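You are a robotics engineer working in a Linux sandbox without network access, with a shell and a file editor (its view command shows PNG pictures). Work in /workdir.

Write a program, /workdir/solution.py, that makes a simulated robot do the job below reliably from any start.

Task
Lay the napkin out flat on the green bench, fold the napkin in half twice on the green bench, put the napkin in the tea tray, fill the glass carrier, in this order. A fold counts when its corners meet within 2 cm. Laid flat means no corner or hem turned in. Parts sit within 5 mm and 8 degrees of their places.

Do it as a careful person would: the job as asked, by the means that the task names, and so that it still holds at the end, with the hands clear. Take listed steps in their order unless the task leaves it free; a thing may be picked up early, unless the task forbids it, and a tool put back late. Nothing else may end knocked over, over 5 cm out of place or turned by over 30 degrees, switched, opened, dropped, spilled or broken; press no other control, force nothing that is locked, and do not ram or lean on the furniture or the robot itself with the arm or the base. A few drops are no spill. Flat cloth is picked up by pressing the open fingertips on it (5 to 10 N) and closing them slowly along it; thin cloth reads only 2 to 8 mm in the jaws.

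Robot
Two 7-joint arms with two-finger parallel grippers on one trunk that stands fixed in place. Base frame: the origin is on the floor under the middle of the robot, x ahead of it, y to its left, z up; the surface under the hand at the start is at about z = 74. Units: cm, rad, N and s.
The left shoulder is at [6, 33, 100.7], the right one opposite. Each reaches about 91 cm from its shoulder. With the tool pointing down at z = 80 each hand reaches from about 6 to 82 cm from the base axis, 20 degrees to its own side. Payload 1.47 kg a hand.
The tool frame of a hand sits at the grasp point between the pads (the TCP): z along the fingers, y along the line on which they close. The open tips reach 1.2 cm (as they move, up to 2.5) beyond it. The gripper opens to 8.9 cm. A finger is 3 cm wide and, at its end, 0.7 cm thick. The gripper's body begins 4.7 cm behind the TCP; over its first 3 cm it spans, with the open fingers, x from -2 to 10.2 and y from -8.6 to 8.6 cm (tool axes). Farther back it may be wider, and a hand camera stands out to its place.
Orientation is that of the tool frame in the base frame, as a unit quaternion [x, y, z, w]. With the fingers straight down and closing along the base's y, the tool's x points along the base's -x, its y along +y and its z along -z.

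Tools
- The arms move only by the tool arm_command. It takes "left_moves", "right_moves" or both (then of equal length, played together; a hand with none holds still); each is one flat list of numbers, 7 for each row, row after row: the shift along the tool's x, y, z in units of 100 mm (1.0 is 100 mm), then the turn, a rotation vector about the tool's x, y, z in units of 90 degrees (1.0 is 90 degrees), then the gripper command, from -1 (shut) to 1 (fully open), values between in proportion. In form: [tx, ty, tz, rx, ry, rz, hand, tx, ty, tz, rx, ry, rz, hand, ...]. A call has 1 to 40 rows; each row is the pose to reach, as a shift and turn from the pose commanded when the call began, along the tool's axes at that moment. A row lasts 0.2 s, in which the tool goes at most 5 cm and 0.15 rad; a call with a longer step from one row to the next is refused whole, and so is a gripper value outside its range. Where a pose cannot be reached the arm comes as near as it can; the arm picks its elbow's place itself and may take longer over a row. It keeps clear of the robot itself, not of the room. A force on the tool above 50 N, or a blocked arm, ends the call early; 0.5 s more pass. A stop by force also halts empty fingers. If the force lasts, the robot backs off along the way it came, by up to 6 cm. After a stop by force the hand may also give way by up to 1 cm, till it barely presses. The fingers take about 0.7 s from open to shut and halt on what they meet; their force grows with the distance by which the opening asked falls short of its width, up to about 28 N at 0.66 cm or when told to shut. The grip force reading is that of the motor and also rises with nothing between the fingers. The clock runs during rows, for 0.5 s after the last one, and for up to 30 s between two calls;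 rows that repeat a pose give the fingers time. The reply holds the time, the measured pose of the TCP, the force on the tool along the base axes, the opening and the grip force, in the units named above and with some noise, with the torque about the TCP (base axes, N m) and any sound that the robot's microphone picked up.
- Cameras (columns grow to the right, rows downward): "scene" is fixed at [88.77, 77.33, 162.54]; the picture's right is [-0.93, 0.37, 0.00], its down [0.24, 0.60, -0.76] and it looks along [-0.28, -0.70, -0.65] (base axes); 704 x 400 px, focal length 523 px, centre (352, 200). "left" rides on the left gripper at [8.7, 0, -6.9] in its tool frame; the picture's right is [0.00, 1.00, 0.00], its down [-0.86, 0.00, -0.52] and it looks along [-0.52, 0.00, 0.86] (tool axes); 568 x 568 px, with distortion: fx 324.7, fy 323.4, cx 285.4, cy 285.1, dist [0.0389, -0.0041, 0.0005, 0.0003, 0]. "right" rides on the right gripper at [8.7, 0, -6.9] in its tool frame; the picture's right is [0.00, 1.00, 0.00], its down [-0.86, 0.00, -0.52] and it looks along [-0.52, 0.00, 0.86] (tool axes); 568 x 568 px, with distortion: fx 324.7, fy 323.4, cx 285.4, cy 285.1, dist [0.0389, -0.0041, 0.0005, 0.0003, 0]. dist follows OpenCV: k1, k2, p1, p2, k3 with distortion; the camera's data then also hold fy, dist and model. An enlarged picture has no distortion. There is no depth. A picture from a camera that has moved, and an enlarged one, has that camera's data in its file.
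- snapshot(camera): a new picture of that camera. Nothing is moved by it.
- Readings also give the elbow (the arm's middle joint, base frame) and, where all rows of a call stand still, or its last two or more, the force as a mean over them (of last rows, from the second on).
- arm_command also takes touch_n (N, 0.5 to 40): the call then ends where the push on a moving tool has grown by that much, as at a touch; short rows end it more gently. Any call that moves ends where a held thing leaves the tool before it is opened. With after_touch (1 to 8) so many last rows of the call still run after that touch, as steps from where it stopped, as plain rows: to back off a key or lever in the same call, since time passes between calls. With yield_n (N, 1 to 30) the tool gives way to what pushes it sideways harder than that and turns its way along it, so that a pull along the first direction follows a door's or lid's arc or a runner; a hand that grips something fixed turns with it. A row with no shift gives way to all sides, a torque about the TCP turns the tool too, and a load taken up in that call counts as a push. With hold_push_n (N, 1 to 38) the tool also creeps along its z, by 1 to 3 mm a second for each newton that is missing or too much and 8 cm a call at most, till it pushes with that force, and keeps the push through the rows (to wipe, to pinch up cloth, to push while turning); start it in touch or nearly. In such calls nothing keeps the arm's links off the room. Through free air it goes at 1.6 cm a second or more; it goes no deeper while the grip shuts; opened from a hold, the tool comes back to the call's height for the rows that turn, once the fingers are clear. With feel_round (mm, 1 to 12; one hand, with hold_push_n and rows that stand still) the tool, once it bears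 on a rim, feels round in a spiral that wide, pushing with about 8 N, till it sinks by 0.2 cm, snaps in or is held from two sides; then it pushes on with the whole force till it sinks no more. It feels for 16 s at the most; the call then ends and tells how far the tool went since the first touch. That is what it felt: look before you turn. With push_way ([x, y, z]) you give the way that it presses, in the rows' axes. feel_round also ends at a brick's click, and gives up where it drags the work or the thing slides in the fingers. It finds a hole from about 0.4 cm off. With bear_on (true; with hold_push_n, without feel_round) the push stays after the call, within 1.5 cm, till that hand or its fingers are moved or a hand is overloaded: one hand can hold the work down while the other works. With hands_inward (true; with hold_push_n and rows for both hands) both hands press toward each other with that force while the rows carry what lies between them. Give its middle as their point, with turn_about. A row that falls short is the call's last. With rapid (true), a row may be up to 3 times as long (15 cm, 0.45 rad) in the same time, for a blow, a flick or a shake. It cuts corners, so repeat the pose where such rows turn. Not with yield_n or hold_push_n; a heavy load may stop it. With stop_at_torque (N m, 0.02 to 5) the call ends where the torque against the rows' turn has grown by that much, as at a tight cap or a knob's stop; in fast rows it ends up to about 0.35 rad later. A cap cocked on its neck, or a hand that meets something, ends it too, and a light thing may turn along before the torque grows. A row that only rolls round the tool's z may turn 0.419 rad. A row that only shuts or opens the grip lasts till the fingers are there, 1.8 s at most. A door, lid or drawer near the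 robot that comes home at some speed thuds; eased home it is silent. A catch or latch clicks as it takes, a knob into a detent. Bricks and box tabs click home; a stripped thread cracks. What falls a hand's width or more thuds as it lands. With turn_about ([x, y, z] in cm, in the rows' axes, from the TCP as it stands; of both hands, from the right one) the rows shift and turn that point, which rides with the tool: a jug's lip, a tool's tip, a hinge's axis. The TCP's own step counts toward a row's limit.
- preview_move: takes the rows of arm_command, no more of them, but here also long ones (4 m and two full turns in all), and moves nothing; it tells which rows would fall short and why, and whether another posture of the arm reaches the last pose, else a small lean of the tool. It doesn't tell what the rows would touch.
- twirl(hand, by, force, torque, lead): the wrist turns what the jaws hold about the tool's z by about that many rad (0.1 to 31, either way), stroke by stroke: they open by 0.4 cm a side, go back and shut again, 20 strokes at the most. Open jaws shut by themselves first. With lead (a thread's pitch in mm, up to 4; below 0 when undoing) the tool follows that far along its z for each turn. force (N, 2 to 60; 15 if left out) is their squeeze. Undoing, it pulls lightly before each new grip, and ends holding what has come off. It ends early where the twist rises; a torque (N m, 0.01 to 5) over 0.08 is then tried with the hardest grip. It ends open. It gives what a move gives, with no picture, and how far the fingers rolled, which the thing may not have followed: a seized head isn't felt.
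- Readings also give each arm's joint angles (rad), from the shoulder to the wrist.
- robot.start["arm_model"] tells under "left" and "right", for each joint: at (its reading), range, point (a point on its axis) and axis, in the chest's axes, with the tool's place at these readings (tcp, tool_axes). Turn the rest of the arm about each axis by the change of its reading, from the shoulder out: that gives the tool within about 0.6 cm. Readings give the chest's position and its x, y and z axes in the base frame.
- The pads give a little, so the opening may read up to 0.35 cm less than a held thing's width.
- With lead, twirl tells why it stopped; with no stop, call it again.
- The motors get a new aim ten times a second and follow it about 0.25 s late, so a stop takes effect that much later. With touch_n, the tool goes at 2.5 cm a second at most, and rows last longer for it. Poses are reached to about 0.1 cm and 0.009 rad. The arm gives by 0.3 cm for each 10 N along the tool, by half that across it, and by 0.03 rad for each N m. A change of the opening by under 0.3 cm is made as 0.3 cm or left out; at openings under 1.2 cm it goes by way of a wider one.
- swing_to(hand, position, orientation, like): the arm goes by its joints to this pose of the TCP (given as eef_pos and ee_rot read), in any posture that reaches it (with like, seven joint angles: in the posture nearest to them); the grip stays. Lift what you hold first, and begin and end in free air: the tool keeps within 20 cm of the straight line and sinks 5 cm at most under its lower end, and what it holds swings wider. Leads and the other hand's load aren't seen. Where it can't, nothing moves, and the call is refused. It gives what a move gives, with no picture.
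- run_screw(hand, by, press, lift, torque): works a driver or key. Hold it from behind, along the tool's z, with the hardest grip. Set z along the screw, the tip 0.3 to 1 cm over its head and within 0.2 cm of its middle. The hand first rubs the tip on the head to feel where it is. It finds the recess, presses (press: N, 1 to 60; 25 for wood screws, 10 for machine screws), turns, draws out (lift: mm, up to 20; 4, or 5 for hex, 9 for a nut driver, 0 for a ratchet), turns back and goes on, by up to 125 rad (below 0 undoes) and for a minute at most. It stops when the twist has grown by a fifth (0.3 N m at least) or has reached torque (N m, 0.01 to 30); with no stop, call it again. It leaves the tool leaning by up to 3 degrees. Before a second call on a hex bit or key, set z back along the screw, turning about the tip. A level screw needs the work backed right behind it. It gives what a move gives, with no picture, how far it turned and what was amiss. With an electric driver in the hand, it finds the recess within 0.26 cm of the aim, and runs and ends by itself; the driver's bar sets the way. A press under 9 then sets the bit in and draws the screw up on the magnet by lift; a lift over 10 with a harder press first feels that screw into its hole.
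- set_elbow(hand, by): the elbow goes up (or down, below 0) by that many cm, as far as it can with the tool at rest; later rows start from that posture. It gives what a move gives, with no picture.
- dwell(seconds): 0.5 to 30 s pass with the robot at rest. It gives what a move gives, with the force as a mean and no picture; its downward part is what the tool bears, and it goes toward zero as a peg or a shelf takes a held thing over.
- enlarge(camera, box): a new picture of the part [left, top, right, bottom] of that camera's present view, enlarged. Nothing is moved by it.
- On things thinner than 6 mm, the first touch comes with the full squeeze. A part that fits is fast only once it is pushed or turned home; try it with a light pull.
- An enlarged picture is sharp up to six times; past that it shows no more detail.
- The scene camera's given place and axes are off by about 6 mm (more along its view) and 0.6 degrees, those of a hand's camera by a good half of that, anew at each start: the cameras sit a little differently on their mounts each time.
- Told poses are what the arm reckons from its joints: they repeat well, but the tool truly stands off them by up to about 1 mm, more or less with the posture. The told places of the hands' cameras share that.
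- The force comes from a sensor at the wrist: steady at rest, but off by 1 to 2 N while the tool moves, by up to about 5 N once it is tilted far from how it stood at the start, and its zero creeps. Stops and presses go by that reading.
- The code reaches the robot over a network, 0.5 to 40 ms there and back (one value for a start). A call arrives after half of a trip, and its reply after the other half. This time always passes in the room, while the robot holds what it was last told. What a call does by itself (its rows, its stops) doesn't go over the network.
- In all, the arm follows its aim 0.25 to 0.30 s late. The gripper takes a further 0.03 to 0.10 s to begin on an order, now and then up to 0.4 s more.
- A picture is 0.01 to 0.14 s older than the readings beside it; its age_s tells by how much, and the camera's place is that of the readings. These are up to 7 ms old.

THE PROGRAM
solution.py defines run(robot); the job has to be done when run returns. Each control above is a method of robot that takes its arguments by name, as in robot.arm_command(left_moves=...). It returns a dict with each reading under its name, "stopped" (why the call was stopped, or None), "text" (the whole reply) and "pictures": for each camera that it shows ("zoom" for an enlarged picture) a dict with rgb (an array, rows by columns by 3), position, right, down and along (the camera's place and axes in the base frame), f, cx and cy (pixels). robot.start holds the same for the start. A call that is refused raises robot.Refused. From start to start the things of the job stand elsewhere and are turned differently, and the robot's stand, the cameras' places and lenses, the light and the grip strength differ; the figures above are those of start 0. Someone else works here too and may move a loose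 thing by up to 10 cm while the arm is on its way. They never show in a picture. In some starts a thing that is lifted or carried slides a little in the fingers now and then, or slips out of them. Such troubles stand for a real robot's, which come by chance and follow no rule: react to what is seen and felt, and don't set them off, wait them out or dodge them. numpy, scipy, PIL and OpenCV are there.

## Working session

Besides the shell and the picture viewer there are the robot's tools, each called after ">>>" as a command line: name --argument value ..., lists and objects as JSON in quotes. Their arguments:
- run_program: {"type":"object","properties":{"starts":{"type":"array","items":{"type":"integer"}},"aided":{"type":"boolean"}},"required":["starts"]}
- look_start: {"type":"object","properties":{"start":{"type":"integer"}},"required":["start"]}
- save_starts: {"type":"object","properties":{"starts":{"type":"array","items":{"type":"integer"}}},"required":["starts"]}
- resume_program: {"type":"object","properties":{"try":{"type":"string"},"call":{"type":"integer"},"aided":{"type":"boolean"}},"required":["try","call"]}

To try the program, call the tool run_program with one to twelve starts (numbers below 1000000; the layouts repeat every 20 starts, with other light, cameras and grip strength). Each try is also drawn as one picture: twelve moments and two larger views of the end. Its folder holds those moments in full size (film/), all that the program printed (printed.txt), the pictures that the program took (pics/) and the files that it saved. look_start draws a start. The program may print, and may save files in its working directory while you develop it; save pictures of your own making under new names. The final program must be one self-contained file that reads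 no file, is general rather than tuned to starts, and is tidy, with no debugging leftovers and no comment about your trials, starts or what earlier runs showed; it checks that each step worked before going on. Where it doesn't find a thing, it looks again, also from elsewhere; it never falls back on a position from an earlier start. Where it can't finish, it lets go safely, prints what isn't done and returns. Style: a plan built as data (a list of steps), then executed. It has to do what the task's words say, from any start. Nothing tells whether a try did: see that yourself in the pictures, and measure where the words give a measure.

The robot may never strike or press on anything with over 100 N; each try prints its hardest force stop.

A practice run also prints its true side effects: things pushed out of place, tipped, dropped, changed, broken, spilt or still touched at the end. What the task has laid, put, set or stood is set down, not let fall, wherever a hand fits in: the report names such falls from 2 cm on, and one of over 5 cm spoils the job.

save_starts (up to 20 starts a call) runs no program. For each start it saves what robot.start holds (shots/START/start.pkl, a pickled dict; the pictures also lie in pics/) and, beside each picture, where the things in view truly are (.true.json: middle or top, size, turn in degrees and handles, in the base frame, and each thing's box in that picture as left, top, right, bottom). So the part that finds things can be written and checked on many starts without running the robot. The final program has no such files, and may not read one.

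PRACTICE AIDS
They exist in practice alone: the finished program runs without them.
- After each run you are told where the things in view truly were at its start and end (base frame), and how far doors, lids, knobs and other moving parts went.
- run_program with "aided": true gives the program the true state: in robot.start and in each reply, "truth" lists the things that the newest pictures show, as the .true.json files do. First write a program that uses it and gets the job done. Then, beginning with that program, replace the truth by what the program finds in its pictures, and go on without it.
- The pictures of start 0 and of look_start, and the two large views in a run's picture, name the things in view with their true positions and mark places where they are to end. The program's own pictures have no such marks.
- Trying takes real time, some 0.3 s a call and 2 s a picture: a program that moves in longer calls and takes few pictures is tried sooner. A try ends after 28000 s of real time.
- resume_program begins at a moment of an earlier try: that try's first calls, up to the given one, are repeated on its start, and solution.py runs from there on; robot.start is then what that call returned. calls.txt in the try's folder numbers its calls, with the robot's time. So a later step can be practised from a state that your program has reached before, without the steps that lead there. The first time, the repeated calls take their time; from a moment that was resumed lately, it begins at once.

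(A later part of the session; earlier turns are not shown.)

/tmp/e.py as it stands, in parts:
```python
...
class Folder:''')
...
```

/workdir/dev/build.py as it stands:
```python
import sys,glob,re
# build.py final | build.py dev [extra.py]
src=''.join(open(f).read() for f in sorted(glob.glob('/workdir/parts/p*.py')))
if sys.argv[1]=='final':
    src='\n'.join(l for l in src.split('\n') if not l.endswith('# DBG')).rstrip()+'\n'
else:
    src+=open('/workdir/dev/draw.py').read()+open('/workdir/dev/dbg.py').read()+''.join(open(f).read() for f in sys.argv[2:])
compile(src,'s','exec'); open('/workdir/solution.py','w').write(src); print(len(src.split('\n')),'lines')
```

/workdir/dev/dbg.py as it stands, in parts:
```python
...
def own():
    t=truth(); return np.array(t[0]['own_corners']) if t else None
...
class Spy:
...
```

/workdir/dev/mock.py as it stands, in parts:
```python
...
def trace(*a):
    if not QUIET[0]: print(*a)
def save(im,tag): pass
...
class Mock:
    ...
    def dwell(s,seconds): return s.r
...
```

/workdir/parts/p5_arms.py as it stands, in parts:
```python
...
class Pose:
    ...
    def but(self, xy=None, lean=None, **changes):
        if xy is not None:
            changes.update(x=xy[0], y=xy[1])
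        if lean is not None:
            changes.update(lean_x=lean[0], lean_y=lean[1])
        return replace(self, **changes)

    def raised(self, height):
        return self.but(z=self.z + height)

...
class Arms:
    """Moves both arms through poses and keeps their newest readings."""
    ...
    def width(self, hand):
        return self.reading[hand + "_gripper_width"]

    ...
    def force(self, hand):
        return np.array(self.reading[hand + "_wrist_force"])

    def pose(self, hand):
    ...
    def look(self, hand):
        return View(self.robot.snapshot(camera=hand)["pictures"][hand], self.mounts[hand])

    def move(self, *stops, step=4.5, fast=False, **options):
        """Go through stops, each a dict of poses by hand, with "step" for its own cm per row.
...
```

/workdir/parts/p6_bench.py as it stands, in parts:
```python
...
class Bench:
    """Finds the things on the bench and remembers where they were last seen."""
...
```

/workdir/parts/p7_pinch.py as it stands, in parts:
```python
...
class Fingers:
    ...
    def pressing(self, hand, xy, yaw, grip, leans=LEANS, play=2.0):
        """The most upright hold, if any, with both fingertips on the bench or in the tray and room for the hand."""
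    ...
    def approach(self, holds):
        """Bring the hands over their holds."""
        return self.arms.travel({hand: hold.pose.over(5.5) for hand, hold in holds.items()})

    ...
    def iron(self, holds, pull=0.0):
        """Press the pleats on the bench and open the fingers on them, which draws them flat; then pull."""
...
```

```bash
cd /workdir && for r in 026 028; do for d in runs/${r}_start*; do grep -E "lifted| fold1 | fold2 | tray call" $d/log.txt | grep -A4 " fold1 " | sed -E 's/call.*pairs//' | tr '\n' ';' | cut -c1-330; echo; done; done; grep -n "def fold_again" -A22 parts_v6/p9_fold.py; cat dev/x7.py | head -8
```

```text
311 fold1  [1.26 1.56 34.35];330 lifted [0.32];344 fold2  [1.53 1.86 3.13];362 lifted [0.36];370 tray  [1.14 1.45 2.61];





368 fold1  [1.24 1.49 34.3];389 lifted [0.48];401 fold2  [1.29 1.48 5.06];414 lifted [0.77];422 tray  [1.36 1.93 5.11];

176 fold1  [1.57 1.62 33.93];192 lifted [0.32];207 fold2  [0.66 2.76 3.37];225 lifted [0.84];235 tray  [0.14 1.9 3.65];

102 fold1  [0.22 0.47 34.3];119 lifted [0.3];131 fold2  [0.36 1.43 3.41];148 lifted [0.37];157 tray  [0.33 1.46 3.12];

147 fold1  [1.52 2.86 35.01];172 lifted [0.24];183 fold2  [0.66 1.81 3.09];198 lifted [0.32];207 tray  [0.42 1.3 2.];--;326 fold1  [0.66 0.71 33.65];345 lifted [0.32];356 fold2  [0.81 1.77 4.22];371 lifted [0.92];380 tray  [1.59 1.85 3.96];


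501 fold1  [0.81 1. 33.56];540 lifted [0.29, 0.25];558 fold2  [1.84 2.95 6.15];577 lifted [0.25];587 tray  [1.46 2.04 4.94];

246 fold1  [0.46 1.15 34.22];286 lifted [0.27, 0.27];307 fold2  [3.16 4.46 8.48];316 lifted [0.19];332 lifted [0.15];--;423 fold1  [1.32 1.56 34.51];460 lifted [0.27, 0.27];479 fold2  [1.02 1.75 3.73];492 lifted [0.27];504 tray  [0.67 1.81 2.45];

368 fold1  [0.76 1.85 34.36];411 lifted [0.79, 0.32];431 fold2  [0.54 1.04 2.57];446 lifted [0.25];456 tray  [0.82 0.88 2.91];

520 fold1  [1.22 2.66 33.21];542 lifted [0.33, 0.69];558 fold2  [1.07 2.06 3.42];577 lifted [0.26];586 tray  [1.23 2.75 3.9];

174 fold1  [0.22 1.06 33.81];187 lifted [0.75, 0.27];205 fold2  [0.1 1.2 4.29];225 lifted [0.24];235 tray  [1.21 1.49 5.44];




240 fold1  [0.4 1.73 33.81];275 lifted [0.29, 0.31];293 fold2  [0.41 1.78 5.9];306 lifted [0.81];316 tray  [1.1 2.14 5.39];

187 fold1  [0.42 1. 33.9];210 lifted [0.35, 0.32];233 fold2  [1.34 8.01 12.41];257 lifted [0.32];266 tray  [1.28 3.82 11.77];

411 fold1  [1.17 2.06 35.];447 lifted [0.36, 0.32];468 fold2  [1.39 2.5 5.22];489 lifted [0.32];499 tray  [1.63 1.88 5.32];

434 fold1  [0.88 1.06 33.75];464 lifted [0.29, 0.44];484 fold2  [0.73 0.92 3.4];497 lifted [1.04];506 tray  [0.78 1.02 2.79];

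69:    def fold_again(self):
70-        right, middle, left = self.places([(0.5, -3), (0.5, 0), (0.5, 3)], (5, 10))
71-        holds = self.pinch({"right": [(middle, heading(left - right) + 90)]}, EXP["open2"], 9)
72-        self.drape(holds, *self.runway(), 30)
73-        trace_fold("fold2", self.bench.see_napkin(height=30, z=BENCH + 0.6), self.way)  # DBG
74-
75-    def runway(self):
76-        """The end, heading and length of a free drag that points at the tray, square to it if that can be."""
77-        tray, posts = self.bench.tray, self.bench.posts()
78-        square_on, runs = wrap(tray[2], 90) - 90, []
79-        for way, run in itertools.product(square_on + np.arange(-45, 46, 3), range(18, 33, 2)):
80-            end = tray[:2] - 19.5 * unit(way)
81-            swept = (end - np.linspace(0, run + 2, 12)[:, None, None] * unit(way)
82-                     + np.linspace(-9, 9, 5)[:, None] * unit(way + 90)).reshape(-1, 2)
83-            if ((norm(swept[:, None] - posts[:, :2]) > posts[:, 2]).all() and swept[:, 0].min() > self.bench.front
84-                    and within_reach("right", tips_pose("right", end - run * unit(way), 19, way + 270))):
85-                runs.append((abs(way - square_on) / 2 - run, end, way, run))
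86-        if not runs:
87-            raise Failure("there is no room for the second fold")
88-        return min(runs, key=lambda entry: entry[0])[1:]
89-
90-    def put_in_tray(self):
91-        """Take the folded napkin by its fold and draw it over the rim, low, so that its layers stay together."""
import os
EXP=dict(stray=1.1,tries=24,until=400,flings=2,high=17.5,open1=4.8,open2=8.2)
def run(robot):
    v=int(os.getcwd().split('start')[-1]); robot=Spy(robot)
    arms=Arms(robot); bench=Bench(arms); S=Spreader(arms,bench); F=Folder(arms,bench); loader=Loader(arms,bench); known=False
    plan=[S.lay_flat,F.fold_once,F.fold_again,F.put_in_tray]; i=0; fails=0
    while fails<8 and not (i==0 and DBG['t']>EXP['until']):
        try:
```

```bash
cd /workdir && which gcc g++ cc clang; python3 -c "import mujoco" ; python3 -c "import numba"; cat > /tmp/t.py <<'E'
import sys,re,glob,ast,numpy as np
np.set_printoptions(precision=1,suppress=True,linewidth=200,sign=' ')
for d in sorted(glob.glob(f'/workdir/runs/028_start*')):
    for l in open(d+'/log.txt'):
        w=l.split(); m=re.search(r'\[\[.*?\]\]',l)
        if w[1]=='fold1': A=np.array(ast.literal_eval(m.group(0)))
        if w[1]=='TRUEUP': tu=l.strip()
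        if w[1]=='stroked': st=l.strip()
        if w[1]=='trued': B=np.array(ast.literal_eval(m.group(0))); print(d[-2:],tu,'\n    ',[(i,'L' if A[i,1]>A[:,1].mean() else 'R',(B-A)[i,:2]) for i in range(4)],st)
E
python3 /tmp/t.py | sed 's/array//g'
```

```text
64 509 TRUEUP 4 [3, 2] {right: [-0.2, 0.5], left: [1., 0.]} 
     [(0, 'L', ([ 0.9, -0.1])), (1, 'R', ([-0.2,  0.2])), (2, 'R', ([-0.2,  0.1])), (3, 'L', ([ 1.2, -0.1]))] 508 stroked [[0.8, -1.1, 3.], [-1.1, -0.7, 4.]]
66 253 TRUEUP 1.5 [1, 2] {right: [-0.8, -0.8], left: [-0.1, -0.4]} 
     [(0, 'R', ([-0.8, -0.7])), (1, 'R', ([-0.8, -0.7])), (2, 'L', ([ 0. , -0.5])), (3, 'L', ([ 0. , -0.5]))] 252 stroked [[0., 0.8, 2.3], [-0.2, 0.4, 2.7]]
66 431 TRUEUP 1.5 [0, 3] {left: [-1.1, -1.1], right: [-0.5, -1.2]} 
     [(0, 'L', ([-0.9, -0.9])), (1, 'L', ([-0.8, -1. ])), (2, 'R', ([-0.5, -1.2])), (3, 'R', ([-0.5, -1.2]))] 430 stroked [[0.1, 0.5, 2.9], [-0.1, 0.7, 2.1]]
67 376 TRUEUP 4 [3, 2] {right: [-0.3, 0.7], left: [0.7, 1.7]} 
     [(0, 'L', ([ 0.4,  0.9])), (1, 'R', ([-0.2,  0.8])), (2, 'R', ([-0.3,  0.7])), (3, 'L', ([ 0.5,  1.5]))] 375 stroked [[0.1, 0.1, 3.5], [-0.3, -1.8, 3.9]]
76 247 TRUEUP 4 [3, 0] {left: [-1.7, 0.3], right: [0., -0.4]} 
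     [(0, 'L', ([-1.5,  0.2])), (1, 'L', ([-1.3,  0.2])), (2, 'R', ([ 0.2,  0.1])), (3, 'R', ([ 0.1,  0. ]))] 246 stroked [[1.4, -1., 3.5], [-0.2, 2.2, 4.1]]
79 420 TRUEUP 4 [2, 3] {right: [-0.6, 1.], left: [0.3, 2.]} 
     [(0, 'L', ([ 0.4,  1.5])), (1, 'R', ([-0.6,  1.4])), (2, 'R', ([-0.5,  1.4])), (3, 'L', ([ 0.4,  1.9]))] 419 stroked [[0.5, 0.3, 5.3], [-0.5, -1.9, 4.6]]
80 443 TRUEUP 4 [1, 0] {right: [-0.7, -0.8], left: [0.4, 0.5]} 
     [(0, 'R', ([-0.6, -0.8])), (1, 'L', ([ 0.5,  0.2])), (2, 'L', ([ 0.5, -0.1])), (3, 'R', ([-0.4, -0.4]))] 441 stroked [[1., 1.7, 3.2], [-1.7, -1., 3.4]]which: no gcc in (/usr/local/sbin:/usr/local/bin:/usr/sbin:/usr/bin:/sbin:/bin)
which: no g++ in (/usr/local/sbin:/usr/local/bin:/usr/sbin:/usr/bin:/sbin:/bin)
which: no cc in (/usr/local/sbin:/usr/local/bin:/usr/sbin:/usr/bin:/sbin:/bin)
which: no clang in (/usr/local/sbin:/usr/local/bin:/usr/sbin:/usr/bin:/sbin:/bin)
Traceback (most recent call last):
  File "<string>", line 1, in <module>
    import numba
ModuleNotFoundError: No module named 'numba'
```

```bash
cd /workdir && python3 -c "import mujoco; print(mujoco.__version__)"; cat runs/028_start69/calls.txt | sed -n '95,116p' | cut -c1-120; grep -n "fold1\|frames\|lifted\|hung" runs/028_start69/log.txt | cut -c1-200 | head -12; ls runs/028_start69/film runs/028_start69/pics | head -40
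```

```text
3.10.0
95 172.2 s arm_command
96 173.9 s arm_command
97 173.9 s snapshot
98 175.0 s arm_command
99 175.0 s snapshot
100 177.1 s arm_command
101 178.1 s arm_command
102 178.1 s snapshot
103 181.1 s arm_command
104 182.4 s arm_command
105 185.8 s arm_command
106 186.7 s arm_command
107 189.4 s arm_command
108 190.9 s dwell
109 195.0 s arm_command
110 198.5 s arm_command
111 199.6 s arm_command
112 201.9 s arm_command
113 202.8 s arm_command
114 204.7 s arm_command
115 204.7 s snapshot
116 207.4 s arm_command
7:33 lifted [0.21]
12:56 lifted [0.12]
15:62 hung call 38 truth [[38.8, -46.0, 83.2], [48.5, -42.3, 105.5], [47.1, -45.7, 76.7], [49.4, -24.9, 76.6]] 0.15 107.1
21:86 lifted [0.21]
24:91 hung call 52 truth [[51.0, -39.2, 79.9], [50.5, -38.4, 105.9], [49.0, -10.9, 105.0], [44.6, -7.9, 79.0]] 0.17 108.8
37:154 lifted [0.21, 0.21]
38:157 hung way 180 call 89 [[59.5, -41.8, 77.0], [59.0, -41.1, 76.5], [58.4, -8.5, 76.6], [57.0, -9.3, 76.2]] 0.1 93.3 pairs [0.99 1.66 33.32]
41:174 fold1 call 97 [[49.6, -41.7, 74.8], [49.9, -40.7, 74.6], [49.9, -7.9, 74.1], [49.7, -8.0, 74.1]] 0.5 75.5 pairs [0.22 1.06 33.81]
43:178 frames [([41.73, -24.32], 180.0, [16.95, 33.2]), ([41.49, -24.17], 180.20, [16.98, 33.13])]
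44:187 lifted [0.75, 0.27]
46:189 hung way 270 call 108 [[48.1, -7.6, 74.6], [49.8, -7.0, 77.6], [50.0, -6.0, 77.6], [50.3, -6.2, 77.4]] 0.07 93.6 pairs [0.41 0.96 3.89]
51:225 lifted [0.24]
runs/028_start69/film:
00_0s.png
01_24s.png
02_54s.png
03_82s.png
04_108s.png
05_137s.png
06_163s.png
07_207s.png
08_263s.png
09_328s.png
10_409s.png
11_495s.png

runs/028_start69/pics:
000_left.json
000_left.png
000_right.json
000_right.png
000_scene.json
000_scene.png
002_left.json
002_left.png
004_left.json
004_left.png
008_left.json
008_left.png
011_right.json
011_right.png
014_right.json
014_right.png
019_right.json
019_right.png
021_right.json
021_right.png
026_right.json
026_right.png
036_left.json
036_left.png
040_left.json
```

```bash
cd /workdir && grep -h stock runs/028_start69/log.txt; cat dev/t8.py | head -20; cat dev/draw.py; sed -n '1,200p' parts/p4_things.py
```

```text
18 stock {left: [0.17, 0.21, -0.49, -0.06, -0.07, 0.22], right: [0.2, -0.3, -0.11, -0.1, 0.18, -0.28]} rms 0.04 [42.1 -54.26 0.86] [51.46 2.64 35.8] [[26.14, -1.52], [36.89, 0.21], [37.8, 7.61], [29.52, 10.1]] 19.69
exec(open('/workdir/dev/mock.py').read())
def dump_state(s,c): pass
def trace_truth(*a): pass
def load_state(f):
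    d=pickle.load(open(f,'rb')); p=d['picture']; p['rgb']=cv2.imdecode(p['jpg'],1)
    r=Mock(4); r.pic=p; r.r={**d['reading'],'text':'','stopped':None}; arms=Arms(r); arms.reading=r.r; arms.mounts=d['mounts']; arms.grip=dict(d['grip']); b=Bench(arms)
    b.napkin,b.tray,b.carrier,b.glasses,b.front=d['bench']; arms.aside['right']=b.tray[1]-4
    s=Spreader(arms,b); s.centre,s.turn=b.free_spot()
    s.held={h:Hold(Pose(*n),0.0,Tip(**t),w) for h,(n,t,w) in d['held'].items()}
    hand='left' if 'right' in s.held else 'right'
    c=Cloth(Map(View(p,arms.mounts[hand]),b.napkin,28,BENCH+.2),b.front+1.5)
    return r,arms,b,s,c
if __name__=='__main__':
  for n in (41,44,47,46,48):
    fs=sorted(glob.glob(f'/workdir/runs/026_start{n}/state*.pkl'))
    for f in fs[-4:-3]:
      for k in (0,2):
        EXP['pinch']=VARS[k]; r,arms,b,s,c=load_state(f); print('==',f[-28:],k,'area %.2f'%(c.area/NAPKIN**2)); t=_time.time(); ch=s.choose(c); t1=_time.time()-t
        QUIET[0]=True; s.fingers.aim=lambda h,k:k
        if ch: s.take_and_lay(ch)
def draw_cloth(c,tips=None,truth=None,extra=(),scale=1.0):
    m=c.chart; im=np.ascontiguousarray(m.rgb[:,:,::-1].clip(0,255).astype(np.uint8))
    px=lambda p:tuple(int(round(v)) for v in (np.asarray(p)[:2]-m.origin)/m.cell)
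    if c.found:
        for p in c.outline[::8]: cv2.circle(im,px(p),1,(255,255,0),-1)
        for t in (c.tips() if tips is None else tips):
            col=(0,255,0) if t.is_corner else (0,0,255)
            cv2.circle(im,px(t.xy),4,col,1)
            if t.match>0: cv2.putText(im,'%.2f/%d'%(t.match,sum(t.stripes)),px(t.xy+2.2*unit(t.outward)-[2,0]),0,0.45,col,1,cv2.LINE_AA)
    for p in (truth if truth is not None else []): cv2.drawMarker(im,px(p),(255,0,255),cv2.MARKER_TILTED_CROSS,9,2)
    for p in extra: cv2.drawMarker(im,px(p),(0,255,255),cv2.MARKER_CROSS,11,1)
    return im
# ---------------------------------------------------------------- tray, glasses and carrier in a picture
def edge_points(chart, mask, beside):
    """Points on the edge of a mask, only where it borders on the mask `beside`."""
    edge = mask & ~ndimage.binary_erosion(mask) | ~mask & ndimage.binary_dilation(mask)
    return chart.grid[edge & (chart.distance(beside) < 0.35) & (chart.distance(~chart.seen) > 0.5)]


def bare_bench(chart):
    return ((chart.blur(chart.pale, 0.1) < 0.05) & (chart.blur(chart.blue, 0.1) < 0.12)
            & (chart.light > -0.9) & chart.seen)


def fit_outline(distance, points, guesses):
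    """The pose (x, y, turn) that puts most points on an outline, and which points these are."""
    guess = min(guesses, key=lambda pose: np.minimum(np.abs(distance(pose, points[::5])), 1).sum())
    for slack in (0.4, 0.08):
        guess = optimize.least_squares(distance, guess, args=(points,), loss="cauchy",
                                       f_scale=slack, x_scale=(1, 1, 8), max_nfev=30).x
    return np.array([*guess[:2], wrap(guess[2], 90)]), np.abs(distance(guess, points)) < 0.2


def find_tray(view, near, half=40.0):
    """The tray's pose (x, y, turn), or None."""
    def blue_patch(chart):
        mask = (chart.blur(chart.blue - chart.red, 0.1) > 0.36) & chart.seen
        mask = ndimage.binary_opening(mask, iterations=2)
        return largest_patch(mask, mask)

    def distance(pose, points):
        foot, scale = chart.lifted(pose[:2], BENCH)
        rim = square_distance(points, pose[:2], pose[2], TRAY_HALF - TRAY_ROUND)
        base = square_distance(points, foot, pose[2], (TRAY_BASE - TRAY_ROUND) * scale)
        return np.minimum(rim, base) - TRAY_ROUND

    chart = Map(view, near, half, TRAY_RIM, cell=0.25)
    mask = blue_patch(chart)
    if mask.sum() * chart.cell ** 2 < 150:
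        return None
    chart = Map(view, chart.grid[mask].mean(0), 24, TRAY_RIM)
    mask = blue_patch(chart)
    points = edge_points(chart, mask, bare_bench(chart))
    if len(points) < 900:
        return None
    centre, _, turn = cv2.minAreaRect(chart.grid[mask].astype(np.float32))
    pose, fitting = fit_outline(distance, points, [np.array([*centre, turn])])
    return pose if fitting.mean() > 0.6 else None


def find_glasses(view, near, half=25.0):
    """The places of the glasses that stand on the bench, the clearest first."""
    chart = Map(view, near, half, GLASS_RIM)
    pale = chart.blur(chart.pale, 0.1)
    solid = ((chart.blur(pale, 0.15) > 0.082) | (chart.blur(chart.blue, 0.15) > 0.15)
             | (chart.light < -0.9) | ~chart.seen)
    clear = chart.distance(solid) > 0.35
    radius = norm(np.stack(np.mgrid[-34:35, -34:35], -1)) * chart.cell - GLASS_RADIUS
    inside, outside = ((np.abs(radius - side) < 0.2).astype(np.float32) for side in (-0.25, 0.25))
    response = cv2.filter2D(np.clip(pale, -0.03, 0.05), -1,
                            inside / inside.sum() - outside / outside.sum())
    peaks = (response == ndimage.maximum_filter(response, 21)) & (response > 0.005)
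    shifts = np.stack(np.mgrid[-6:7, -6:7], -1).reshape(-1, 2)
    found = []
    for centre in chart.grid[peaks & (chart.blur(solid, 1.3) < 0.4)]:
        ways = unit(np.arange(0, 360, 5))
        ways = ways[chart.sample(clear, centre + (GLASS_RADIUS + 0.3) * ways) > 0.5]
        if len(ways) < 36:
            continue
        for step in (0.07, 0.015):      # the mouth is paler than the bench round it
            centres = centre + step * shifts
            inner, outer = (chart.sample(pale, centres[:, None] + (GLASS_RADIUS + side) * ways)
                            for side in (-0.15, 0.15))
            contrast = np.tanh((inner - outer) / 0.03).mean(1)
            centre = centres[contrast.argmax()]
        if contrast.max() > 0.38:
            found.append((contrast.max(), centre))
        find_glasses.scores.append((contrast.max(), centre))  # DBG
    glasses = []
    for _, centre in sorted(found, key=lambda entry: -entry[0]):
        if all(norm(centre - other) > 1.8 * GLASS_RADIUS for other in glasses):
            glasses.append(centre)
    return glasses
find_glasses.scores = []  # DBG


def ring_places(carrier):
    return carrier[:2] + RING_OFFSET * unit(carrier[2] + np.array([45.0, 135.0, 225.0, 315.0]))


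def find_carrier(view, near, half=25.0):
    """The carrier's pose (x, y, turn), or None."""
    def steel_in(chart, least):
        tint = chart.blur(chart.red - chart.blue, 0.15)
        return ((chart.blur(chart.pale, 0.05) > least) & (np.abs(tint) < 0.15)
                & (chart.light > -1.0) & chart.seen)

    def distance(pose, points):
        places = ring_places(pose)
        rings, scale = chart.lifted(places, RING_HEIGHT)
        to_rings = np.abs(norm(points[:, None] - rings) - RING_RADIUS * scale) - WIRE * scale
        to_floors = norm(points[:, None] - places) - FLOOR_RADIUS
        return np.minimum(to_rings, to_floors).min(1)

    chart = Map(view, near, half, cell=0.2)
    steel = steel_in(chart, 0.08) & (chart.blur(chart.red, 0.5) < 0.175)
    lump = chart.blur(steel, 3.5) - chart.blur(~bare_bench(chart) & chart.seen, 9.0)
    if lump.max() < 0.2:
        return None
    centre = chart.grid[np.unravel_index(lump.argmax(), lump.shape)]
    chart = Map(view, centre, 15, BENCH + 0.2, cell=0.08)
    points = edge_points(chart, steel_in(chart, 0.06), bare_bench(chart))
    points = points[norm(points - centre) < 11.5]
    if len(points) < 400:
        return None
    guesses = [np.array([*(centre + shift), turn]) for turn in range(0, 90, 10)
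               for shift in itertools.product(np.arange(-3, 3.1, 0.75), repeat=2)]
    pose, fitting = fit_outline(distance, points, guesses)
    mouths, scale = chart.lifted(ring_places(pose), GLASS_RIM)
    on_glass = norm(points[:, None] - mouths).min(1) < (GLASS_RADIUS + 0.4) * scale
    find_carrier.last = (chart, points, fitting.mean(), fitting[fitting | ~on_glass].mean())  # DBG
    return pose if fitting.mean() > 0.42 and fitting[fitting | ~on_glass].mean() > 0.7 else None


def landmarks(view, near):
    """Points of the tray, the carrier and the glasses that a view shows."""
    points = [at_height(glass, GLASS_RIM) for glass in find_glasses(view, near, 35)]
    carrier, tray = find_carrier(view, near, 35), find_tray(view, near)
    if carrier is not None:
        points += list(at_height(ring_places(carrier), (BENCH + RING_HEIGHT) / 2))
    if tray is not None:
        points += list(at_height(square(tray[:2], tray[2], TRAY_HALF), TRAY_RIM))
    return np.reshape(points, (-1, 3))


def calibrate(sightings):
    """The errors of both hand cameras that make sightings (hand, view, landmarks) agree."""
    points = np.vstack([marks for _, _, marks in sightings])
    same = ((norm(points[:, None] - points) < 2.8) & (points[:, None, 2] == points[:, 2])).astype(float)
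    same /= same.sum(1, keepdims=True)

    def disagreement(errors):
        mounts = dict(zip(HANDS, errors.reshape(2, 6)))
        places = []
        for hand, view, marks in sightings:
            true = View(view.picture, mounts[hand])
            rays = (marks - view.place) @ view.axes.T @ true.axes
            places.append(true.place + rays * (marks[:, 2:] - true.place[2]) / rays[:, 2:])
        places = np.vstack(places)[:, :2]
        return np.r_[(places - same @ places).ravel() / 0.06, errors / 0.4]

    errors = optimize.least_squares(disagreement, np.zeros(12), loss="soft_l1", f_scale=1.5).x
    calibrate.rms = 0.06 * np.sqrt(np.mean(disagreement(errors)[:-12] ** 2))  # DBG
    return dict(zip(HANDS, errors.reshape(2, 6)))
```

```bash
cd /workdir && cat > dev/r0.py <<'E'
EXP=dict(tries=40,until=1e9,flings=2,open1=4.8,open2=6.0,push2=9,inset=0.0)
def restore(robot):
    robot=Spy(robot); arms=Arms(robot); b=Bench(arms)
    arms.mounts={'left':np.array([0.17,0.21,-0.49,-0.06,-0.07,0.22]),'right':np.array([0.2,-0.3,-0.11,-0.1,0.18,-0.28])}
    b.tray=np.array([42.1,-54.26,0.86]); b.carrier=np.array([51.46,2.64,35.8]); b.glasses=[np.array(g) for g in [[26.14,-1.52],[36.89,0.21],[37.8,7.61],[29.52,10.1]]]; b.front=19.7
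    b.napkin=np.array([41.6,-24.3]); arms.aside['right']=-58
    return arms,b
def shot(arms,hand,tag):
    im=np.ascontiguousarray(arms.look(hand).picture['rgb'][100:500,84:484,::-1]); save(im,'s_'+tag); trace(tag,arms.width(hand),arms.force(hand),own())
E
cat > dev/r1.py <<'E'
def run(robot):
    arms,b=restore(robot); F=Folder(arms,b); f=F.fingers; h='right'
    for y,op,push in ((-24.3,5,4),(-15,5,10),(-34,8.2,5)):
        hold=f.pressing(h,np.array([48.0,y]),180,op); f.approach({h:hold})
        arms.move({h:hold.pose.raised(1.4)},{h:hold.pose.raised(0.25),'step':0.5})
        d=arms.pose(h)
        arms.move({h:d,'rows':3},{h:d.but(grip=op/2),'rows':3},hold_push_n=push); shot(arms,h,'half')
        d=arms.pose(h); arms.move({h:d.but(grip=0.0),'rows':3},hold_push_n=push); shot(arms,h,'shut')
        d=arms.pose(h); arms.move({h:d.raised(3)},step=1.5); shot(arms,h,'up3')
        arms.move({h:d.raised(8)},step=1.5); arms.reading=arms.robot.dwell(seconds=1.5); shot(arms,h,'up8')
        arms.move({h:d.raised(3)},step=1.5); f.iron({h:hold}); shot(arms,h,'ironed')
E
python3 dev/build.py dev dev/r0.py dev/r1.py
```

```text
1767 lines
```

>>> resume_program --try "028_start69" --call 97 --aided true

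```text
start 69: the program ran to its end; ended at 252 s after 50 calls; force stops 0; side effects: none; picture: runs/029_start69/film.png
truly, at the start (base frame, cm): napkin middle [42.0, -25.0, 76.1], its own corners [[43.4, -23.5, 74.1], [32.5, -30.2, 74.6], [36.4, -22.5, 75.2], [43.2, -27.6, 78.9]], 17% lying open; green bench top [59.8, -24.8, 74.0], turned -90.0 degrees; tea tray top [42.1, -54.4, 74.4], turned -89.0 degrees; glass carrier middle [51.4, 2.5, 80.7], turned -54.0 degrees; chai glass middle [25.8, -1.6, 78.0], turned -100.0 degrees; chai glass middle [29.4, 10.1, 78.0], turned -112.0 degrees; chai glass middle [36.7, 0.2, 78.0], turned -89.0 degrees; chai glass middle [37.6, 7.6, 78.0], turned -95.0 degrees; tea tray middle [42.1, -54.4, 75.1], turned -89.0 degrees
truly, at the end (base frame, cm): napkin middle [45.1, -27.6, 74.9], its own corners [[50.9, -38.5, 74.9], [51.2, -28.9, 75.4], [55.9, -20.5, 74.1], [47.9, -22.8, 74.1]], 35% lying open; green bench top [59.8, -24.8, 74.0], turned -90.0 degrees; tea tray top [42.1, -54.4, 74.4], turned -89.0 degrees; glass carrier middle [51.4, 2.5, 80.7], turned -54.0 degrees; chai glass middle [29.4, 10.1, 78.0], turned -112.0 degrees; chai glass middle [36.7, 0.2, 78.0], turned -89.0 degrees; chai glass middle [37.6, 7.6, 78.0], turned -95.0 degrees; tea tray middle [42.1, -54.4, 75.1], turned -89.0 degrees
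```

```bash
cd /workdir; cat > dev/ss.py <<'E'
import glob,sys,cv2,numpy as np
fs=sorted(glob.glob(f'/workdir/runs/{sys.argv[1]}*/d*_{sys.argv[4] if len(sys.argv)>4 else ""}*.jpg')); n=int(sys.argv[2]); W=int(sys.argv[3])
ims=[cv2.resize(cv2.imread(f),(W,W),interpolation=cv2.INTER_AREA) for f in fs]
while len(ims)%n: ims.append(ims[0]*0)
cv2.imwrite('/workdir/viz/a.jpg',np.vstack([np.hstack(ims[i:i+n]) for i in range(0,len(ims),n)]))
E
python3 dev/ss.py 029 5 360; tr '\n' ' ' < runs/029_start69/log.txt | sed -E 's/ ([0-9]+ (half|shut|up3|up8|ironed))/\n\1/g'; tail -1 runs/029_start69/moves.txt | cut -c1-30
```

```text
180 half 2.31 [0.5 -0.3 3.8] [[50.3 -40.9 74.9]  [50.9 -39.5 74.6]  [50.9 -9.2 74.1]  [50.5 -8.8 74.1]]
186 shut 0.21 [0.4 0.3 3.7] [[50.4 -40.8 74.9]  [51.3 -38.8 74.5]  [51.1 -9.5 74.1]  [50.5 -8.8 74.1]]
187 up3 0.21 [0.1 -0.1 0.2] [[50.3 -40.8 75.]  [51.8 -38. 74.3]  [51.3 -9.9 74.1]  [50.4 -8.8 74.1]]
189 up8 0.21 [0.1 0.1 0.3] [[50.2 -40.8 75.1]  [53.1 -33.4 74.1]  [53.6 -14.7 74.1]  [50.4 -8.8 74.1]]
196 ironed [(76.47, [0., 0., 2.2])]
197 ironed 5.55 [0.3 0.2 0.] [[50.3 -40.6 75.1]  [53.2 -32.5 74.1]  [53.5 -13.7 74.1]  [49.7 -7.4 74.1]]
204 half 2.31 [0.3 0.2 10.] [[51.2 -39.3 75.]  [53.9 -31.2 74.1]  [53.6 -14.7 75.1]  [50.6 -9.2 74.1]]
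215 shut 0.69 [-0.8 -0.3 9.1] [[51.5 -38.8 75.]  [54.1 -30.7 74.1]  [53. -14.2 76.1]  [50.7 -10.4 74.1]]
217 up3 0.27 [0.3 0.1 0.] [[52. -38.1 75.]  [54.4 -30. 74.1]  [52.6 -13.9 78.3]  [51.4 -11.2 74.1]]
218 up8 0.27 [0. 0.2 0.2] [[53.1 -35.1 75.]  [55.4 -26.9 74.1]  [52.9 -13.9 83.9]  [50.1 -16.9 75.5]]
225 ironed [(76.52, [0., 0.4, 2.7])]
226 ironed 5.55 [0.2 0. 0.2] [[50.8 -38.7 75.]  [54. -31.3 74.1]  [53.7 -13.7 74.1]  [47.6 -21.1 74.1]]
235 half 3.93 [1.1 1.3 6.2] [[51. -36.6 75.1]  [54. -33.5 74.6]  [54.2 -13.5 74.1]  [47.4 -21.2 74.1]]
242 shut 0.33 [0. 0.1 4.1] [[51. -35.5 74.9]  [53.4 -33.8 76.5]  [54.8 -15. 74.1]  [47.3 -21.7 74.1]]
242 up3 0.24 [-0.4 0.2 -0.3] [[50.9 -35.6 76.6]  [53.3 -33.7 79.2]  [54.8 -15.1 74.1]  [47.3 -21.7 74.1]]
244 up8 0.24 [0.4 0.1 0.1] [[51.1 -35.6 81.9]  [53.5 -33.4 84.4]  [55.4 -18.6 74.1]  [47.3 -21.9 74.1]]
251 ironed [(75.86, [0.6, 0.4, 0.2])]
252 ironed 8.76 [0.2 0. 0.] [[50.9 -38.5 74.9]  [51.2 -28.9 75.4]  [55.9 -20.5 74.1]  [47.9 -22.8 74.1]] 49 252.3 real 718 r [ 48.  -34
```

View /workdir/viz/a.jpg

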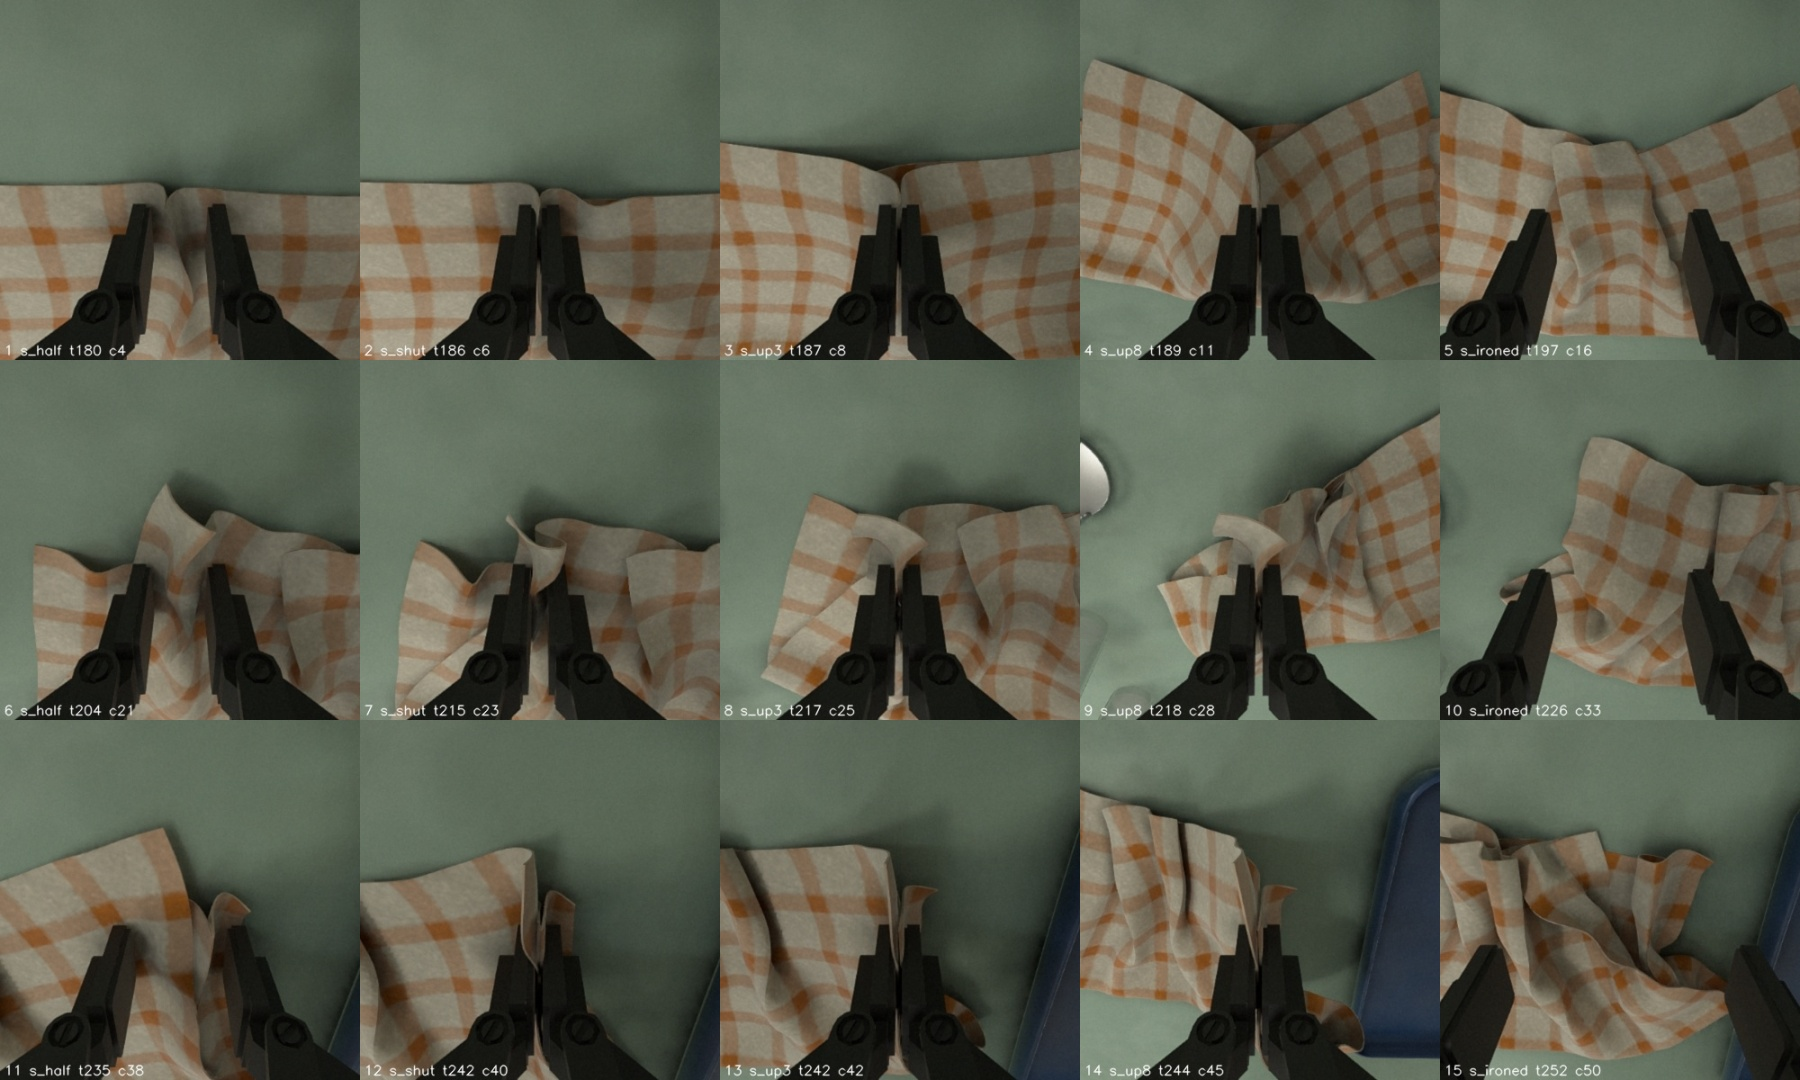

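```bash
cd /workdir && cut -c1-22 runs/029_start69/moves.txt | tr '\n' ';'; ls -la --time-style=full-iso runs/029_start69 | head -8; cut -c1-22 runs/028_start69/moves.txt | sed -n '1p;20p;40p;60p;75p;90p;120p;160p;200p'
```

```text
1 176.3 real 431 r [ 4;2 177.7 real 433 r [ 4;3 180.0 real 440 r [ 4;5 186.3 real 459 r [ 4;7 187.3 real 463 r [ 4;9 188.8 real 469 r [ 4;12 192.1 real 478 r [ ;13 193.4 real 483 r [ ;14 196.2 real 494 r [ ;15 197.3 real 498 r [ ;17 198.2 real 501 r [ ;18 200.0 real 503 r [ ;19 201.3 real 505 r [ ;20 204.2 real 514 r [ ;22 215.2 real 555 r [ ;24 216.6 real 564 r [ ;26 218.0 real 571 r [ ;29 221.3 real 583 r [ ;30 222.6 real 590 r [ ;31 225.4 real 600 r [ ;32 226.5 real 604 r [ ;34 228.2 real 607 r [ ;35 230.9 real 611 r [ ;36 232.3 real 614 r [ ;37 234.8 real 629 r [ ;39 241.5 real 658 r [ ;41 242.5 real 664 r [ ;43 243.8 real 673 r [ ;46 247.2 real 691 r [ ;47 248.5 real 698 r [ ;48 251.2 real 713 r [ ;49 252.3 real 718 r [ ;total 1736
drwxr-xr-x   4 agent agent    4096 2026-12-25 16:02:41.714300592 +0000 .
drwxr-xr-x 149 agent agent    4096 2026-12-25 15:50:16.846269175 +0000 ..
-rw-r--r--   1 agent agent    3213 1970-01-01 00:00:00.000000000 +0000 calls.txt
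-rw-r--r--   1 agent agent   34781 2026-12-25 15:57:39.432329229 +0000 d01_s_half.jpg
-rw-r--r--   1 agent agent   34473 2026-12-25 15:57:58.286048164 +0000 d02_s_shut.jpg
-rw-r--r--   1 agent agent   37008 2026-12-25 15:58:02.886288832 +0000 d03_s_up3.jpg
-rw-r--r--   1 agent agent   40104 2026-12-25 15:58:12.574289240 +0000 d04_s_up8.jpg
1 1.5 real 3 l [ 41.2 
28 41.5 real 114 l [ 4
52 91.3 real 396 l [ 4
73 127.4 real 501 l [ 
92 167.1 real 624 l [ 
111 199.6 real 750 l [
150 269.7 real 992 l [
197 351.6 real 1268 r 
246 436.6 real 1594 r 
```

```bash
cd /workdir && ls -la && wc -l parts/*.py dev/*.py && cat dev/build.py
```

```text
total 152
drwxr-xr-x  14 agent agent  4096 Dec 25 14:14 .
drwxr-xr-x  22 root  root   4096 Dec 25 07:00 ..
drwxr-xr-x   2 agent agent  4096 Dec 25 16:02 dev
drwxr-xr-x   2 agent agent  4096 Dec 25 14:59 parts
drwxr-xr-x   2 agent agent  4096 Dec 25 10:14 parts_v1
drwxr-xr-x   2 agent agent  4096 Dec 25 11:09 parts_v3
drwxr-xr-x   2 agent agent  4096 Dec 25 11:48 parts_v4
drwxr-xr-x   2 agent agent  4096 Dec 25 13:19 parts_v5
drwxr-xr-x   2 agent agent  4096 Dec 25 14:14 parts_v6
drwxr-xr-x   2 agent agent  4096 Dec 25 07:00 pics
drwxr-xr-x 149 agent agent  4096 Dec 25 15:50 runs
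drwxr-xr-x  22 agent agent  4096 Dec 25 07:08 shots
-rw-r--r--   1 agent agent 94495 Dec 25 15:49 solution.py
drwxr-xr-x   3 agent agent  4096 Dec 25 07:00 start0
drwxr-xr-x   2 agent agent  4096 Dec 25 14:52 viz
    89 parts/p1_geometry.py
    90 parts/p2_view.py
   177 parts/p3_cloth.py
   154 parts/p4_things.py
   315 parts/p5_arms.py
   177 parts/p6_bench.py
   148 parts/p7_pinch.py
   282 parts/p8_napkin.py
   132 parts/p9_fold.py
   115 parts/pa_glasses.py
    23 dev/a8.py
    14 dev/a9.py
    30 dev/b8.py
     8 dev/build.py
     9 dev/c8.py
    62 dev/chain.py
    55 dev/dbg.py
    12 dev/draw.py
    20 dev/e1.py
     9 dev/e2.py
    13 dev/e3.py
     9 dev/e4.py
     9 dev/e5.py
    17 dev/e6.py
    15 dev/e7.py
     4 dev/ed.py
    15 dev/f9.py
    17 dev/g9.py
     4 dev/load.py
    45 dev/mock.py
    15 dev/mont.py
    21 dev/opt.py
    16 dev/opt2.py
    12 dev/pick.py
    12 dev/pick2.py
     9 dev/r0.py
    11 dev/r1.py
    31 dev/room.py
     9 dev/sheet.py
    16 dev/short.py
     5 dev/ss.py
     5 dev/stock.py
    14 dev/t1.py
    20 dev/t2.py
    16 dev/t3.py
    22 dev/t4.py
    16 dev/t5.py
    15 dev/t6.py
    17 dev/t7.py
    23 dev/t8.py
    23 dev/t9.py
     5 dev/vx.py
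    11 dev/x1.py
    31 dev/x2.py
    36 dev/x3.py
    26 dev/x4.py
    64 dev/x5.py
    15 dev/x6.py
    23 dev/x7.py
    30 dev/x8.py
    34 dev/x9.py
    20 dev/xl.py
   102 dev/xlib.py
    39 dev/xm.py
  2833 total
import sys,glob,re
# build.py final | build.py dev [extra.py]
src=''.join(open(f).read() for f in sorted(glob.glob('/workdir/parts/p*.py')))
if sys.argv[1]=='final':
    src='\n'.join(l for l in src.split('\n') if not l.endswith('# DBG')).rstrip()+'\n'
else:
    src+=open('/workdir/dev/draw.py').read()+open('/workdir/dev/dbg.py').read()+''.join(open(f).read() for f in sys.argv[2:])
compile(src,'s','exec'); open('/workdir/solution.py','w').write(src); print(len(src.split('\n')),'lines')
```

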